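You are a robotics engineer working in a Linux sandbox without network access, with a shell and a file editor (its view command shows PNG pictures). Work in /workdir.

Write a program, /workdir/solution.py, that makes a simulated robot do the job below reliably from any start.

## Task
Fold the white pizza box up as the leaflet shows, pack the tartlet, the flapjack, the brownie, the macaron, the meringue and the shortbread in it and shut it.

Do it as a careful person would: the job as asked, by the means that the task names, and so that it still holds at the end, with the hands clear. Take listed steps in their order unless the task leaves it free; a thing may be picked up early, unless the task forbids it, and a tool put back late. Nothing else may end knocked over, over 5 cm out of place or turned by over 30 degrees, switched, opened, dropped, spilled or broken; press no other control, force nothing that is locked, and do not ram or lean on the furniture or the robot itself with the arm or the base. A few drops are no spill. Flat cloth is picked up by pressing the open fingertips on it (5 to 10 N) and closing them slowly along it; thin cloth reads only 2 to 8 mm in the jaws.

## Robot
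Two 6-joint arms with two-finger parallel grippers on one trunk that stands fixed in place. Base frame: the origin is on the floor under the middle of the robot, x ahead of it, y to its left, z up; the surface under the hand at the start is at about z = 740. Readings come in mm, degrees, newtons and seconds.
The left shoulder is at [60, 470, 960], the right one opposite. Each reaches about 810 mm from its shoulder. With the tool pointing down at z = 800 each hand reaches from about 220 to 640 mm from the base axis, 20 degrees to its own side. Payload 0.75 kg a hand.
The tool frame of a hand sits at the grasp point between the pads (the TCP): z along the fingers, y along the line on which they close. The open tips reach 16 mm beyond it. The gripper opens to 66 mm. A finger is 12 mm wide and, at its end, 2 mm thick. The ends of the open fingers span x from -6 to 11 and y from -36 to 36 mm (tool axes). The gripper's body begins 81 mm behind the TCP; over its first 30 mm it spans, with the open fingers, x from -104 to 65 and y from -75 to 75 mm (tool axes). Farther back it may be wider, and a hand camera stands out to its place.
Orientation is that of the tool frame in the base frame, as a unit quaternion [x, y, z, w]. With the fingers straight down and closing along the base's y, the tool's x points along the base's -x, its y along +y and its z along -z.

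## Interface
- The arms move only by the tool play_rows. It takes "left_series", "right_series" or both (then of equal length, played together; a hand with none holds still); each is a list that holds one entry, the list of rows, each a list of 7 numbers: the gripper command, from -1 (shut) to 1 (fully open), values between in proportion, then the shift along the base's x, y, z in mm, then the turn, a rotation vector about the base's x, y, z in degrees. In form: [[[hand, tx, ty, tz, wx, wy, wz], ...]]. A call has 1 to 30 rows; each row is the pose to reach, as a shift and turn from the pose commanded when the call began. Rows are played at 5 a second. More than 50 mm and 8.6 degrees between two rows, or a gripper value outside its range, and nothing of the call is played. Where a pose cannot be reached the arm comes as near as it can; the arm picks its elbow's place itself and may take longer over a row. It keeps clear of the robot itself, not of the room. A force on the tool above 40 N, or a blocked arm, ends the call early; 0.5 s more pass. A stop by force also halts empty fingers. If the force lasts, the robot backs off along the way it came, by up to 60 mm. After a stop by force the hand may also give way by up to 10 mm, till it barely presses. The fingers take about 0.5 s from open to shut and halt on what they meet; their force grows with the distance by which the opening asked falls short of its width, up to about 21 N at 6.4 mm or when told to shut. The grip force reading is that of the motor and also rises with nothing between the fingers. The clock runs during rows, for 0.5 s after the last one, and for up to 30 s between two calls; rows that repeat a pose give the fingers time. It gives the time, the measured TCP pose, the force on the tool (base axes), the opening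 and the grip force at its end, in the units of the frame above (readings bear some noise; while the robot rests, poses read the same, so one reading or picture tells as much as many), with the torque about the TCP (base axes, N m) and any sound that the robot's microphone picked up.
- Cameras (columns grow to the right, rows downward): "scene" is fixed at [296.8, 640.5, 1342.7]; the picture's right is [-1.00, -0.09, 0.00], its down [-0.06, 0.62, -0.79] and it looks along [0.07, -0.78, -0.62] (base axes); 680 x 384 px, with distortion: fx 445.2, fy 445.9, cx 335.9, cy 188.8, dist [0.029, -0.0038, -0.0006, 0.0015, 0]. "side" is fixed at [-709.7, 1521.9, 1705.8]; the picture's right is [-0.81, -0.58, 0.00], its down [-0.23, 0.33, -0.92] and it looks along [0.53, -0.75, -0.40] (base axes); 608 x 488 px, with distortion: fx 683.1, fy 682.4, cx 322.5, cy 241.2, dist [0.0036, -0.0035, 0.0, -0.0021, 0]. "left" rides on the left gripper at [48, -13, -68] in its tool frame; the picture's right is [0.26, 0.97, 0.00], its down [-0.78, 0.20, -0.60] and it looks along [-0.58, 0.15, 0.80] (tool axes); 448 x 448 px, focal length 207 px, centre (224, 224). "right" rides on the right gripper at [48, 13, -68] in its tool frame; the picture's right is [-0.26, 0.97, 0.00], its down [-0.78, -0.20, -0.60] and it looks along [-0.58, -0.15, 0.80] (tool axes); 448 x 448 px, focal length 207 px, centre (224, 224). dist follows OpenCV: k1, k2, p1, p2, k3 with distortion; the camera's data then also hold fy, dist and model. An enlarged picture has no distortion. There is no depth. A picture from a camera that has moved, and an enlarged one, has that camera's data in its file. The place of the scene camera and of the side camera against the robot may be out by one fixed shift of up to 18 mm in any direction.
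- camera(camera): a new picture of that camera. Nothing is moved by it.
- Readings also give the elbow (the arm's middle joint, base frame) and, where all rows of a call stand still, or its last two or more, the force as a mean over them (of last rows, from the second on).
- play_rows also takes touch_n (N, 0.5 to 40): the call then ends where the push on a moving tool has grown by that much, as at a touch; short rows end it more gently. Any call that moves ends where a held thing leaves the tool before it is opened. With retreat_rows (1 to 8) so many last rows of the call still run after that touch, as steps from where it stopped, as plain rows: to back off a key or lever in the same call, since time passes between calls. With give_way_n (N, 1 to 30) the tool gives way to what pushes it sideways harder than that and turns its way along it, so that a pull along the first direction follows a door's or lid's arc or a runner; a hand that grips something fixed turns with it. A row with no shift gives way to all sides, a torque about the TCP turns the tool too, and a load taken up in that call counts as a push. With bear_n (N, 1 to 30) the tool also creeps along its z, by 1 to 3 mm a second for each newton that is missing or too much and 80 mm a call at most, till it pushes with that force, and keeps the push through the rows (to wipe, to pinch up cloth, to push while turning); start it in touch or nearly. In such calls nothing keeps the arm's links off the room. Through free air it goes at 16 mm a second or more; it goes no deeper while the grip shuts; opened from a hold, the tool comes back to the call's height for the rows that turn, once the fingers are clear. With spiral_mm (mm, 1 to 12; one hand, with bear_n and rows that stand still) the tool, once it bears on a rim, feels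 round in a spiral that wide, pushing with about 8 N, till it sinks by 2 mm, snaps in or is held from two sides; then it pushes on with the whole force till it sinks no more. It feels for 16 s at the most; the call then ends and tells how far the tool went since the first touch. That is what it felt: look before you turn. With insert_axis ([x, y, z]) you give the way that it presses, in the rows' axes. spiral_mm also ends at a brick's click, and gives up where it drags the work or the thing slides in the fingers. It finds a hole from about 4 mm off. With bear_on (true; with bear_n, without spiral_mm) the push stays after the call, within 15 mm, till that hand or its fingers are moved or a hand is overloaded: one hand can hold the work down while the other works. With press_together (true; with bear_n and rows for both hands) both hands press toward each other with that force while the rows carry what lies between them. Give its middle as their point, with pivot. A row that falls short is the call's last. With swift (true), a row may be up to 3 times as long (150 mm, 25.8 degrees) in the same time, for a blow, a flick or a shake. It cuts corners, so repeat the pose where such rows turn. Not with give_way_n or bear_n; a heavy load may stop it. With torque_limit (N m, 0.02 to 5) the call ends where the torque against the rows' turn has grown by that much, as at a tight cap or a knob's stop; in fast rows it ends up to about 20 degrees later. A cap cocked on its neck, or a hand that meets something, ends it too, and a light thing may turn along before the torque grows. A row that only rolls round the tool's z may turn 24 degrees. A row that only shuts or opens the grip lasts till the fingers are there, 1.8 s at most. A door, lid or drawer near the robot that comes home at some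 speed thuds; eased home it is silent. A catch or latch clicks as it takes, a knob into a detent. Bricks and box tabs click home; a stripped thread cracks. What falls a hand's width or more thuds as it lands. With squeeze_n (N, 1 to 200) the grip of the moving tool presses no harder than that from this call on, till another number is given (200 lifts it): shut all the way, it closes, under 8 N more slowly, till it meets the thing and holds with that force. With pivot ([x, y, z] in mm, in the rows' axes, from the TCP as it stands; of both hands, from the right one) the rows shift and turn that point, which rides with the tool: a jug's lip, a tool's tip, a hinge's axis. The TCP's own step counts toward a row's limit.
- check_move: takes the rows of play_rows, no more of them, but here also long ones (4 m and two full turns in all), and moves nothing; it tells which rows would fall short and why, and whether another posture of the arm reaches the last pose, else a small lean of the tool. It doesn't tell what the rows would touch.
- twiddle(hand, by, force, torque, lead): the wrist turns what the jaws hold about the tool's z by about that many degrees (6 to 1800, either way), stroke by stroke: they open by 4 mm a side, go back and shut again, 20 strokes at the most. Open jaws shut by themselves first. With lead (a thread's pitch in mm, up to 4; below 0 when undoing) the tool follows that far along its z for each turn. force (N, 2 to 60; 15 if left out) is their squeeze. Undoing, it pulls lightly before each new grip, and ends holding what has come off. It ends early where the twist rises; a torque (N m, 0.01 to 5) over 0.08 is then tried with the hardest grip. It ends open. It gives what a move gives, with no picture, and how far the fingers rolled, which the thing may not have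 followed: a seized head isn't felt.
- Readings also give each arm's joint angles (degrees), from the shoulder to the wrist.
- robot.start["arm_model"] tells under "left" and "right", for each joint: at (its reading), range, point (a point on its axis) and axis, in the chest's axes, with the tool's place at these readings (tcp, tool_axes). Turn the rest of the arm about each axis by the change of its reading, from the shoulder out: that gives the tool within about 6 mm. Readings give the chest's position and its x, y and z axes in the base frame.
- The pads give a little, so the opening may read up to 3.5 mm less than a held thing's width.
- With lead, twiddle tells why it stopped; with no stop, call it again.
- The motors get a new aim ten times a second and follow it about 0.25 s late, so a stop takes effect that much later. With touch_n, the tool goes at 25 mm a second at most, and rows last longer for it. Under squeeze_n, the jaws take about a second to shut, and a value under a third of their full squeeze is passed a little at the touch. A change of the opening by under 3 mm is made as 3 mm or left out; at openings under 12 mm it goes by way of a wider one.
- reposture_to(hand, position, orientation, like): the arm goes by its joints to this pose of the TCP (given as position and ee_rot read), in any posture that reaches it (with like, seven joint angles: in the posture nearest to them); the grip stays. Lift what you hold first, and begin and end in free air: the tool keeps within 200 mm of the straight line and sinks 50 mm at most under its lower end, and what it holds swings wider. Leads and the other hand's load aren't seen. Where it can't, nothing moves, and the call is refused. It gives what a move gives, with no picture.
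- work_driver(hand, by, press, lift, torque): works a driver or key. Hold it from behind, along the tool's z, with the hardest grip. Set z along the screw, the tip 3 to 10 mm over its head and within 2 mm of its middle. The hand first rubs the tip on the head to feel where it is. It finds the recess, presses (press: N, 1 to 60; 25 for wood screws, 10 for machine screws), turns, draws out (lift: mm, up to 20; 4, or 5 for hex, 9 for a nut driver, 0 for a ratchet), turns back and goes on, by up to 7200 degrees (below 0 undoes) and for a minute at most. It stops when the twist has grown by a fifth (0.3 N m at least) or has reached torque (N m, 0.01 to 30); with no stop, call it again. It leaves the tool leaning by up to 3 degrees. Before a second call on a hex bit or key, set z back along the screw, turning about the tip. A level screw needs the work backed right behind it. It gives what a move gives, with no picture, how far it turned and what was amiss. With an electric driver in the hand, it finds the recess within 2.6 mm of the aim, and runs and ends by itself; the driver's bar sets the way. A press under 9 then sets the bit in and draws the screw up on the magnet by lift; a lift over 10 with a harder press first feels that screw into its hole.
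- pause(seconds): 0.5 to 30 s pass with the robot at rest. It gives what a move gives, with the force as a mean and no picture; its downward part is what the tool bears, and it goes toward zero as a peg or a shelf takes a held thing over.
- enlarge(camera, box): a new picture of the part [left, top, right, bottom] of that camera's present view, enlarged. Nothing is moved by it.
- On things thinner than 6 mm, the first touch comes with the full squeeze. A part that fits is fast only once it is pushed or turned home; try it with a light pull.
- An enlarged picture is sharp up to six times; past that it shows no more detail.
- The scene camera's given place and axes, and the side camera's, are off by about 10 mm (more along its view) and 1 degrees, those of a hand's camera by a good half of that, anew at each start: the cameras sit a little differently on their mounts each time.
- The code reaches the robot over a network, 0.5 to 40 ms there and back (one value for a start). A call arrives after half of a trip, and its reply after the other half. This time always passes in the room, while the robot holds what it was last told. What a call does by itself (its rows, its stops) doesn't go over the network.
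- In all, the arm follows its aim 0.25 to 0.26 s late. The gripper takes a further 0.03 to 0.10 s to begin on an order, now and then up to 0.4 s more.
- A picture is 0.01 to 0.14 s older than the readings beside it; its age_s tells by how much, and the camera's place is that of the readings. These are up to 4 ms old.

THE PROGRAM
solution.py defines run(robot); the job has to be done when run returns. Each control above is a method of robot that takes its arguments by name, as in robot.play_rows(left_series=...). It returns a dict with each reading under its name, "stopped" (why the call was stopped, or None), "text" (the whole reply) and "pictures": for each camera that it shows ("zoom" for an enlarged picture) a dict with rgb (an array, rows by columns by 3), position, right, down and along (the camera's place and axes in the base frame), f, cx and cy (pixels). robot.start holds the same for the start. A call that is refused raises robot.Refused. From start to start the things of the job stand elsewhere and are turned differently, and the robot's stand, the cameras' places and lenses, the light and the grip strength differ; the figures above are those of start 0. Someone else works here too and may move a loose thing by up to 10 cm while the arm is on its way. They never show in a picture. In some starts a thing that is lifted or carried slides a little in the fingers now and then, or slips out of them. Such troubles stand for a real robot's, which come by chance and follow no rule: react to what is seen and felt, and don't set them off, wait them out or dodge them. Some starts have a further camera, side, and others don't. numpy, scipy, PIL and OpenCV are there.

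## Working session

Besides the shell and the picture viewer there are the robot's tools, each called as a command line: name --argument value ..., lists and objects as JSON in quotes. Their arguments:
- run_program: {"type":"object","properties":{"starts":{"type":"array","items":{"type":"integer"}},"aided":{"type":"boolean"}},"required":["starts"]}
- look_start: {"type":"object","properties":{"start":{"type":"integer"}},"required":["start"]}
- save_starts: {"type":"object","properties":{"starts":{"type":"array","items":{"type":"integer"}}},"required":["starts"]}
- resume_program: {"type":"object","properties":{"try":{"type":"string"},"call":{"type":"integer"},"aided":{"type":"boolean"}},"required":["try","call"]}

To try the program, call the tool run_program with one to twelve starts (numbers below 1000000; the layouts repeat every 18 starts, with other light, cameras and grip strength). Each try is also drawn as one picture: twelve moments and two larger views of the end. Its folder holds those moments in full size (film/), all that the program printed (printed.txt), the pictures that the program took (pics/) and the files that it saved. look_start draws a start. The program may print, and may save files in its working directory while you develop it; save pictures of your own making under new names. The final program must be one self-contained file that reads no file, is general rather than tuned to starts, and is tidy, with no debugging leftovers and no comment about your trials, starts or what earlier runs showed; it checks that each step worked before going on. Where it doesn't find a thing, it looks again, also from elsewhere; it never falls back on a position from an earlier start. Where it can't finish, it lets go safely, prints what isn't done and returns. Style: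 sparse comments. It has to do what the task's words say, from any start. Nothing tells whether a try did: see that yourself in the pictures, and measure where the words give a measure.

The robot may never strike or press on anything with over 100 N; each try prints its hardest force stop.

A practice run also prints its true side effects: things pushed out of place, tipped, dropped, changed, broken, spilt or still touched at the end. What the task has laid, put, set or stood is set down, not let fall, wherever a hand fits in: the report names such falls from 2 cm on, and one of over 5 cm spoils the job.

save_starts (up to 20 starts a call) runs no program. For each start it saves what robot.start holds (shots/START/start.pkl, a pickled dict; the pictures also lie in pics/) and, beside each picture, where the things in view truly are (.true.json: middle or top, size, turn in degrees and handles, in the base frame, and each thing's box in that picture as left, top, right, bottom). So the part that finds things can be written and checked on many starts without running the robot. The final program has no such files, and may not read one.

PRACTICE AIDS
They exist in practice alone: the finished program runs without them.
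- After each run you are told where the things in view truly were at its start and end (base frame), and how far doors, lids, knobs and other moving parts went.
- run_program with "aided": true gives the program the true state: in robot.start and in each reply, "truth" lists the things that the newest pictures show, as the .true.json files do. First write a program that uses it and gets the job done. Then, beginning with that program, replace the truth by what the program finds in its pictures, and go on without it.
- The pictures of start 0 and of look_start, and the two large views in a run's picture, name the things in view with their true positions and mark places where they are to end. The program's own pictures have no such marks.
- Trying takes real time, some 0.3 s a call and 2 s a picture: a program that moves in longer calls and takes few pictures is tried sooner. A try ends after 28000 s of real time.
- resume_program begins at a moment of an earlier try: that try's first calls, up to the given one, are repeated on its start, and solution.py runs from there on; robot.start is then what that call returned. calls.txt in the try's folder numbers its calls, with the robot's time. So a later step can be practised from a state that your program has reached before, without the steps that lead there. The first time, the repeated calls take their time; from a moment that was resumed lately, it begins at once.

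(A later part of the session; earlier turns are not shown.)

```bash
cd /workdir; ls; ls src; wc -l src/*.py; cat mk0.sh; cat src/geo0.py
```

```text
Z.pkl
an1.py
an10.py
an2.py
an3.py
an4.py
an5.py
an6.py
an7.py
an8.py
an9.py
fit5.pkl
lay.py
lp.py
mk0.sh
mont.py
pics
rect.py
runs
shots
solution.py
src
start0
tools_truth.py
truepose.npy
v
arm0.py
arm1.py
exp0.py
geo0.py
kin0.py
prim0.py
prim1.py
start0.py
  112 src/arm0.py
  117 src/arm1.py
   23 src/exp0.py
   65 src/geo0.py
   26 src/kin0.py
   65 src/prim0.py
  206 src/prim1.py
    2 src/start0.py
  616 total
cat src/geo0.py src/kin0.py src/start0.py src/arm1.py src/prim1.py - > solution.py
python3 - "$@" >> solution.py <<'P'
import sys,glob,pickle
if len(sys.argv)>2:
    s=pickle.load(open(glob.glob(f'runs/{int(sys.argv[1]):03d}*')[0]+'/log.pkl','rb'))[0]; print('RESUME=',(int(sys.argv[2]),s[int(sys.argv[2])]))
else: print('RESUME=None')
P
import numpy as np, cv2
from scipy.spatial.transform import Rotation as Rot
def rv(v): return Rot.from_rotvec(v,degrees=True).as_matrix()
def tf(R=None,p=(0,0,0)):
    T=np.eye(4); T[:3,3]=p
    if R is not None: T[:3,:3]=R
    return T
def about(pt,ax,deg):
    R=rv(np.asarray(ax,float)*deg); return tf(R,pt-R@np.asarray(pt,float))
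def app(T,P): return np.asarray(P)@T[:3,:3].T+T[:3,3]
def camT(p): return tf(np.array([p['right'],p['down'],p['along']]).T,p['position'])
def project(p,T,P):
    c=(P-T[:3,3])@T[:3,:3]; z=np.maximum(c[...,2],1e-3); x=c[...,0]/z;y=c[...,1]/z
    if 'dist' in p:
        k1,k2,p1,p2,k3=p['dist']; r=np.minimum(x*x+y*y,3); s=1+k1*r+k2*r*r+k3*r**3
        x,y=x*s+2*p1*x*y+p2*(r+2*x*x),y*s+p1*(r+2*y*y)+2*p2*x*y
    return np.stack([p['f']*x+p['cx']-.5,p.get('fy',p['f'])*y+p['cy']-.5],-1)
half=[(0,-205.4),(40,-205.4),(41,-208.4),(70.5,-208.4),(71.5,-205.4),(95.5,-205.4),(99,-161.4),(99,-154.6),(102.6,-154.6),(102.6,-106.6),(104.5,-103.2),(104.6,-161.7),(137.5,-161.7),(147.3,-142),(147.3,-103.2),(149.6,-103.2),(149.6,103.2),(147.8,103.2),(147.8,138.5),(137.8,157.8),(105,157.8),(104.8,103.2),(101.6,106.4),(101.6,154.6),(98.2,154.6),(98.3,160.4),(106.1,162.4),(115,169.2),(127.1,185.5),(137.4,204),(137.4,335),(98.4,350),(98,357.4),(92.2,357.4),(80.8,397),(0,397)]
OUT=np.array(half+[(-x,y) for x,y in half[-2:0:-1]])
SLOTS=[np.array([(37.8,-101.4),(37.8,-97.1),(74,-97.1),(74,-101.4)])+[dx,0] for dx in (0,-111.8)]
def samples(step=5):
    P=[];N=[]
    for poly in [OUT]+SLOTS:
        for a,b in zip(poly,np.roll(poly,-1,0)):
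            L=np.linalg.norm(b-a)
            if L<8: continue
            n=max(1,int(L/step)); d=(b-a)/L
            for t in (np.arange(n)+.5)/n:
                q=a+(b-a)*t
                if 100<abs(q[0])<106 and abs(d[1])>.9 and 103<abs(q[1])<162: continue
                P.append([*q,2.8]); N.append([d[1],-d[0],0])
    return np.array(P),np.array(N)
SP,SN=samples()
FING=np.array([(5.1,0,16),(-5.1,0,16),(5.1,2.2,16),(-5.1,2.2,16),(15.5,6,-38),(17,20,-38),(26,8,-50),(26,22,-50),(-29,8,-54),(-29,22,-54),(-22,8,-72),(15,8,-72),(-22,22,-72),(15,22,-72)])
def finger_mask(p,mount,w,grow=6):
    m=np.zeros(p['rgb'].shape[:2],np.uint8)
    for s in (1,-1):
        for part in (FING[:6],FING[[0,1,2,3,4,5,8,9]],FING[4:]):
            F=(part+[0,w/2,0])*[1,s,1]
            uv=np.clip(project(p,mount,F),-3000,3000).astype(np.int32); cv2.fillConvexPoly(m,cv2.convexHull(uv),1)
    return cv2.dilate(m,np.ones((2*grow+1,)*2,np.uint8))>0
def sample(img,uv): return cv2.remap(img,uv[...,0].astype(np.float32),uv[...,1].astype(np.float32),cv2.INTER_LINEAR,borderMode=cv2.BORDER_REPLICATE)
def fit_flat(p,T0,B,mask,ranges=(30,30,20,12,8,5,3,3),P=None,N=None,prior=(15,5),sign=1):
    g=cv2.GaussianBlur(np.log(p['rgb'].astype(np.float32).mean(2)+10),(0,0),.8); H,W=g.shape
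    P=app(B,SP if P is None else P); N=(SN if N is None else N)@B[:3,:3].T
    x=np.zeros(6); cam=lambda x:tf(rv(x[3:])@T0[:3,:3],T0[:3,3]+x[:3])
    D=np.cross(N,B[:3,2])
    for r in ranges:
        T=cam(x); uv=project(p,T,P); t=project(p,T,P+D)-uv; n=np.stack([t[:,1],-t[:,0]],1); n/=np.linalg.norm(n,axis=1)[:,None]+1e-9
        n*=np.sign(((project(p,T,P+N)-uv)*n).sum(1))[:,None]
        ok=(uv>3).all(1)&(uv[:,0]<W-4)&(uv[:,1]<H-4)&((P-T[:3,3])@T[:3,2]>10)
        ok[ok]&=~mask[uv[ok,1].astype(int),uv[ok,0].astype(int)]
        k=np.arange(-r-1,r+1.1,.5); U=uv[ok,None]+k[None,:,None]*n[ok,None]
        pr=sample(g,U); gr=sign*(pr[:,:-2]-pr[:,2:])*(sample(mask.astype(np.float32),U)[:,1:-1]<.5); k=k[1:-1]
        i=np.clip((np.minimum(gr,.25)*np.exp(-.5*(k/r)**2)+.05*gr).argmax(1),1,len(k)-2); j=np.arange(len(i))
        for _ in range(3): i=np.clip(i+(gr[j,i+1]>gr[j,i])-(gr[j,i-1]>gr[j,i]),1,len(k)-2)
        a,b,c=gr[j,i-1],gr[j,i],gr[j,i+1]; d=k[i]+.25*np.clip((a-c)/np.minimum(a-2*b+c,-1e-6),-1,1)
        good=b>.06; Pk=P[ok][good]; nk=n[ok][good]; tgt=((uv[ok]*n[ok]).sum(1)+d)[good]
        f=lambda x:(project(p,cam(x),Pk)*nk).sum(1)-tgt
        pw=np.repeat(1/np.array(prior),3)
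        for it in range(4):
            e=f(x); J=np.stack([(f(x+h*.01)-e)/.01 for h in np.eye(6)],1); sc=max(r/(2+it),.6); w=1/(1+(e/sc)**2)**2/sc**2/3
            A=J.T@(J*w[:,None])+np.diag(pw**2); x=x-np.linalg.solve(A,J.T@(w*e)+pw**2*x)
    e=f(x)
    return cam(x),dict(n=int(ok.sum()),inl=int((abs(e)<1).sum()),rms=float(np.sqrt(np.mean(e[abs(e)<1]**2))),cov=np.linalg.inv(A),uv=project(p,cam(x),P[ok]),x=x)
```

```bash
cd /workdir; cat src/kin0.py src/start0.py src/arm1.py
```

```text
JI=[0,1,3,4,5,6]
class Kin:
    def __init__(s,start,n):
        m=start['arm_model'][n]; s.at=np.array(m['at'])[JI]; s.pt=np.array(m['point'])[JI]+[0,0,960]
        s.ax=np.array(m['axis'])[JI]; s.ax/=np.linalg.norm(s.ax,axis=1)[:,None]; s.lim=np.array(m['range'])[JI]
        U,_,V=np.linalg.svd(np.array(m['tool_axes']).T); s.T0=tf(U@V,np.array(m['tcp'])+[0,0,960])
    def chain(s,q):
        T=np.eye(4); pts=[];axs=[]
        for i in range(6):
            pts.append(app(T,s.pt[i])); axs.append(T[:3,:3]@s.ax[i]); T=T@about(s.pt[i],s.ax[i],q[i]-s.at[i])
        return T@s.T0,np.array(pts),np.array(axs)
    def fk(s,q): return s.chain(q)[0]
    def jac(s,q):
        T,p,a=s.chain(q); return T,np.vstack([np.cross(a,T[:3,3]-p).T*np.pi/180,a.T])
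    def grav(s,q):
        T,p,a=s.chain(q)
        ms=[(1,.79,.3*p[1]+.7*p[2]),(2,.32,.65*p[2]+.35*p[4]),(3,.41,.17*p[2]+.83*p[4]),(4,.12,app(T,[0,0,-160])),(5,.62,app(T,[-25,0,-100]))]
        return np.array([sum(m*np.cross(c-p[i],[0,0,-9.81e-3])@a[i] for j,m,c in ms if j>=i) for i in range(6)])
    def ik(s,T,q):
        q=np.array(q,float)
        for _ in range(40):
            C,J=s.jac(q); e=np.r_[T[:3,3]-C[:3,3],Rot.from_matrix(T[:3,:3]@C[:3,:3].T).as_rotvec(degrees=True)]
            if abs(e).max()<.02: break
            W=np.array([1,1,1,3,3,3.]); A=J*W[:,None]; d=np.linalg.solve(A.T@A+.02*np.eye(6),A.T@(e*W))
            q=np.clip(q+d*min(1,20/abs(d).max()),s.lim[:,0],s.lim[:,1])
        return q,abs(e).max()
START0={'arm_model': {'left': {'at': [51.25, 13.56, 0.0, 82.19, 0.04, 85.56, 50.98], 'range': [[-175.0, 175.0], [-104.0, 70.0], [0.0, 0.0], [2.0, 178.0], [-175.0, 175.0], [-105.0, 126.0], [-175.0, 175.0]], 'point': [[60.0, 470.0, -48.1], [60.0, 470.0, 0.0], [60.0, 470.0, 0.0], [140.3, 370.0, 277.7], [264.8, 214.8, 257.6], [327.1, 137.2, 247.6], [325.5, 139.0, 142.9]], 'axis': [[0.0, 0.0, -1.0], [0.7799, 0.6259, 0.0], [0.0, 0.0, 0.0], [0.7799, 0.6259, 0.0], [-0.6227, 0.776, 0.1003], [0.7799, 0.6259, -0.0006], [0.0148, -0.0175, 0.9997]], 'slides': [False, False, False, False, False, False, False], 'tcp': [324.2, 140.7, 47.9], 'tool_axes': [[-0.9999, 0.0039, 0.0141], [0.0041, 0.9998, 0.0174], [-0.014, 0.0175, -0.9997]]}, 'right': {'at': [51.09, 12.06, 0.0, 79.77, 0.04, 89.39, 50.9], 'range': [[-175.0, 175.0], [-104.0, 70.0], [0.0, 0.0], [2.0, 178.0], [-175.0, 175.0], [-105.0, 126.0], [-175.0, 175.0]], 'point': [[60.0, -470.0, -48.0], [60.0, -470.0, 0.0], [60.0, -470.0, 0.0], [135.9, -375.9, 280.9], [261.5, -220.4, 274.6], [324.3, -142.6, 271.4], [322.8, -144.3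, 166.7]], 'axis': [[0.0, 0.0, 1.0], [-0.7781, 0.6281, 0.0], [0.0, 0.0, 0.0], [-0.7781, 0.6281, 0.0], [0.6278, 0.7777, -0.0318], [-0.7781, 0.6281, 0.0007], [-0.0139, -0.016, -0.9998]], 'slides': [False, False, False, False, False, False, False], 'tcp': [321.6, -145.8, 71.7], 'tool_axes': [[-0.9999, -0.0024, 0.0131], [-0.0026, 0.9999, -0.0159], [-0.0131, -0.016, -0.9998]]}}, 'pictures': {'scene': {'position': [296.8, 640.5, 1342.7], 'right': [-0.9956, -0.0941, 0.0], 'down': [-0.0582, 0.6159, -0.7857], 'along': [0.0739, -0.7822, -0.6187], 'f': 445.2, 'cx': 335.9, 'cy': 188.8, 'fy': 445.9, 'dist': [0.029, -0.0038, -0.0006, 0.0015, 0.0], 'model': 'radial', 'age_s': 0.045}, 'side': {'position': [-709.7, 1521.9, 1705.8], 'right': [-0.8145, -0.5802, 0.0], 'down': [-0.2326, 0.3266, -0.9161], 'along': [0.5315, -0.7462, -0.401], 'f': 683.1, 'cx': 322.5, 'cy': 241.2, 'fy': 682.4, 'dist': [0.0036, -0.0035, 0.0, -0.0021, 0.0], 'model': 'radial', 'age_s': 0.04}}}
START0['pictures']['scene']['rgb']=np.zeros((384,680));START0['pictures']['side']['rgb']=np.zeros((488,608))
import pickle,time,os
np.set_printoptions(suppress=True,linewidth=200,precision=1)
CAL={'right':([0.97,-0.22,0.44,-3.85,-2.78,1.53],[-7.1,5.5,-1.5,-.3,-.3,.1]),'left':([0.2,1.43,-0.27,-0.16,-2.14,2.67],[-6.1,-.6,1.2,-.2,-1,0])}
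def rvec(R): return Rot.from_matrix(R).as_rotvec(degrees=True)
def down(yaw=0,tilt=(0,0,0)): return rv(tilt)@rv([0,0,yaw])@np.diag([-1.,1,-1])
def lerp(A,B,t): return tf(rv(t*rvec(B[:3,:3]@A[:3,:3].T))@A[:3,:3],A[:3,3]+t*(B[:3,3]-A[:3,3]))
def gap(A,B): return np.linalg.norm(A[:3,3]-B[:3,3]),np.linalg.norm(rvec(A[:3,:3]@B[:3,:3].T))
class W: last=None; n=0; snap={}; arms={}; robot=None; ang={}; log=[]
BOX=tf(rv([0,0,-174.6]),[452.2,-228.2,740])
def call(name,**kw):
    W.n+=1; r=getattr(W.robot,name)(**kw)
    if 'right_position' in r: W.last=r
    return r
def snap(): W.snap[W.n]=pickle.dumps((BOX,W.ang,{n:{k:v for k,v in a.__dict__.items() if k!='K'} for n,a in W.arms.items()},{k:v for k,v in W.last.items() if k not in('pictures','truth')}))
KP=np.array([1.5,4.8,4.0,1.0,1.9,.3]); SAG=np.array([0,-.14,-.16,-.7,-.4,0]); BAND=np.array([.26,.17,.2,.22,.18,.33]); BANDG=np.array([0,.078,.11,0,0,0])
class Arm:
    def __init__(s,n,st=None):
        s.n=n; s.K=Kin(START0,n); W.arms[n]=s
        if st: s.__dict__.update(st); return
        s.off=np.array(CAL[n][0]); b=CAL[n][1]; s.B=tf(None,b[:3]+s.K.pt[1])@tf(rv(b[3:]))@tf(None,-s.K.pt[1])
        s.w=W.last[n+'_width']; s.trim=np.zeros((2,6)); s.z=np.zeros(6); s.sync()
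    def sync(s):
        s.cmd=tf(None,[0,0,6])@s.read()
        call('reposture_to',hand=s.n,position=s.cmd[:3,3].tolist(),orientation=Rot.from_matrix(s.cmd[:3,:3]).as_quat().tolist(),like=W.last[s.n+'_joint angles'])
        s.qp=s.q(); s.qc=s.K.ik(s.cmd,s.qp)[0]; s.goal=s.true(); s.loaded=False; s.synced=True
    def read(s): return tf(Rot.from_quat(W.last[s.n+'_ee_rot']).as_matrix(),W.last[s.n+'_position'])
    def q(s):
        q=np.array(W.last[s.n+'_joint angles'])[JI]; T,J=s.K.jac(q); A=s.read(); w=np.array([1,1,1,.8,.8,.8])
        e=np.r_[A[:3,3]-T[:3,3],rvec(A[:3,:3]@T[:3,:3].T)]; J=J*w[:,None]
        return q+np.linalg.solve(J.T@J+np.eye(6),J.T@(e*w))
    def true(s): return s.B@s.K.fk(s.q()+s.off)
    def width(s): return W.last[s.n+'_width']
    def force(s): return np.array(W.last[s.n+'_ft_force'])
    def solve(s,T,q):
        q,e=s.K.ik(np.linalg.inv(s.B)@T,q+s.off)
        if e>1: print('UNREACHABLE',s.n,round(e,1))
        return q-s.off
    def offset(s,q,z,tau=0):
        g=s.K.grav(q); return SAG*g+(BAND+BANDG*abs(g-tau))*z+tau/KP
    def play(s,Ts,ws=None,tag='',press=0,at=0,**kw):
        Fs=np.array(press,float); Fs=np.array([0,0,-Fs]) if Fs.ndim==0 else Fs
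        Fs=np.broadcast_to(Fs,(len(Ts),3))@BOX[:3,:3].T; loaded=bool(Fs.any())
        q0=s.q(); q=s.qp if loaded and s.loaded else q0; prev=s.cmd; rows=[]; run=np.zeros(6)
        for i,T in enumerate(Ts):
            qn=s.solve(T,q); d=qn-q; q=qn; w0=s.w; run=np.where(run*d<0,0,run)+d
            if ws is not None: s.w=float(np.clip(ws[i],0,66))
            s.z=np.sign(d)+(s.z-np.sign(d))*np.exp(-abs(d)/(.25 if loaded else .06))
            J=s.K.jac(q)[1]; tau=J[:3].T@Fs[i]*.0573+J[3:].T@np.cross(T[:3,:3]@[0,at*s.w/2,16],Fs[i])/1000
            s.qc=q+s.offset(q,s.z,tau)+s.trim[0]*(1-s.z)/2+s.trim[1]*(1+s.z)/2; C=s.K.fk(s.qc)
            n=int(max(1,*np.ceil(np.array(gap(prev,C))/[48,8.3])))
            rows+=[(lerp(prev,C,k/n),w0+(s.w-w0)*k/n) for k in range(1,n+1)]; prev=C
        s.qp=q; s.goal=Ts[-1]; s.loaded=loaded
        while rows:
            now,rows=rows[:30],rows[30:]
            call('play_rows',**{s.n+'_series':[[[w/33-1,*map(float,C[:3,3]-s.cmd[:3,3]),*map(float,rvec(C[:3,:3]@s.cmd[:3,:3].T))] for C,w in now]]},**kw); s.cmd=now[-1][0]
            if W.last['stopped']: break
        q=s.q(); s.report(tag)
        if 'measured one' in W.last['text']: s.cmd=s.read(); s.qc=s.qp=q; s.goal=s.true(); s.synced=False
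        elif not loaded:
            s.trim*=np.exp(-abs(q-q0)/30)
            e=np.clip(s.qc-q-s.offset(q,s.z),-1,1)
            for k,sg in enumerate((-1,1)): s.trim[k]+=np.where((s.z*sg>.7)&((run*sg>.08)),.7*(e-s.trim[k]),0)
        snap(); return W.last
    def report(s,tag=''):
        T=s.true(); G=s.goal; tip=[0,0,16]; Rb=BOX[:3,:3].T
        extra=[l for l in W.last['text'].split('\n') if 'sound' in l or 'heard' in l or 'click' in l]
        W.log.append((W.n,s.n,tag,T,G,s.qc,{k:v for k,v in W.last.items() if k not in('pictures','truth')}))
        if tag or extra or W.last['stopped']:
            print(f"#{W.n}",s.n[0],tag,app(np.linalg.inv(BOX),app(T,tip)).round().astype(int),'e',Rb@(app(T,tip)-app(G,tip)),'%.1f'%gap(T,G)[1],'F',(Rb@s.force()).round().astype(int),'w',s.width(),W.last[s.n+'_finger_force'],(W.last['stopped'] or '')[:70],*extra)
    def path(s,T,step=30,astep=7,hold=0):
        A=s.goal; n=int(max(1,*np.ceil(np.array(gap(A,T))/[step,astep])))
        return [lerp(A,T,min(i,n)/n) for i in range(1,n+1+hold)]
    def go(s,T,w=None,step=30,astep=7,hold=0,**kw):
        Ts=s.path(T,step,astep,hold); s.play(Ts,None if w is None else [w]*len(Ts),**kw)
    def fly(s,T,w=None):
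        if not s.synced: s.sync()
        q0=s.q(); p=T[:3,3]-s.K.pt[1]; az=np.degrees(np.arctan2(p[1],p[0])); sg=s.K.ax[0,2]
        yaw=np.degrees(np.arctan2(-T[1,0]-T[0,1],T[1,1]-T[0,0])); q1=s.solve(T,[sg*az,20,80,0,80,np.clip(sg*((az-yaw+180)%360-180),-170,170)])
        A=s.true(); n=int(max(1,abs(q1-q0).max()/7.5,gap(A,T)[0]/35)+1); Ts=[]
        for t in np.arange(1,n+1)/n: C=s.B@s.K.fk(q0+(q1-q0)*t+s.off); C[:3,3]=A[:3,3]+t*(T[:3,3]-A[:3,3]); Ts.append(C)
        s.play(Ts,None if w is None else [w]*n)
    def settle(s,n=2,tol=.8):
        for _ in range(n):
            if np.linalg.norm(app(s.true(),[0,0,16])-app(s.goal,[0,0,16]))<tol and gap(s.true(),s.goal)[1]<.35: break
            s.play([s.goal])
def tipT(P,R,y=0):
    R=BOX[:3,:3]@R; return tf(R,app(BOX,P)-R@[0,y,16])
def zoom(P,half=110,cam='scene'):
    p=START0['pictures'][cam]; P=app(BOX,P); u,v=project(p,camT(p),P); h=half*p['f']/np.linalg.norm(P-p['position']); H,Wd=p['rgb'].shape[:2]; w=h*Wd/H
    r=call('enlarge',camera=cam,box=[int(max(0,u-w)),int(max(0,v-h)),int(min(Wd,u+w)),int(min(H,v+h))]); angles(r); return r
def angles(r):
    if r.get('seen'): return
    r['seen']=1
    T=r.get('truth') or []; A={t['name'][16:]:t['now'] for t in T if 'now' in t}
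    print('   ',{k:v for k,v in A.items() if abs(v)>.4 and abs(v-W.ang.get(k,0))>.15 or abs(v-W.ang.get(k,0))>.5},*[('tilt',t['tilt']) for t in T if t['name']=='white pizza box' and t['tilt']]); W.ang.update(A)
def hz(n='right',box=(100,60,360,320)):
    r=call('enlarge',camera=n,box=list(box)); angles(r); return r
PIV={'':(0,0),'right side':(101.5,0),'left side':(-101.5,0),'front wall':(0,-106.6),'back wall':(0,106.4),'lid':(0,154.6)}
def rebox(r=None):
    r=r or call('camera',camera='side'); angles(r); A=[];B=[];ya=[]
    for t in r.get('truth') or []:
        k=t['name'][16:]
        if t['name'].startswith('white') and k in PIV and (k!='lid' or abs(W.ang.get('back wall',0))<3): A.append(PIV[k]); B.append(t.get('pivot',t['centre'])[:2])
        if t['name']=='white pizza box': ya=t['yaw']
    if not A: print('no box'); return
    A=np.array(A,float);B=np.array(B,float); a=A-A.mean(0); b=B-B.mean(0)
    y=np.degrees(np.arctan2((a[:,0]*b[:,1]-a[:,1]*b[:,0]).sum(),(a*b).sum())) if len(A)>1 else ya
    BOX[:3,:3]=rv([0,0,y]); BOX[:2,3]=B.mean(0)-BOX[:2,:2]@A.mean(0); print('    box',BOX[:2,3],round(y,1),len(A)); snap()
def view(P=(0,0,20),half=170,cam='scene'): rebox(zoom(P,half,cam))
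def inbox(A): return np.linalg.inv(BOX)@A.true()
def run(robot):
    W.robot=robot; W.last=robot.start
    if RESUME:
        B,W.ang,st,W.last=pickle.loads(RESUME[1]); BOX[:]=B; W.n=RESUME[0]; R=Arm('right',st['right']); L=Arm('left',st['left'])
    else: R=Arm('right'); L=Arm('left')
    try: main(R,L)
    finally: pickle.dump((W.snap,W.log),open('log.pkl','wb'))
```

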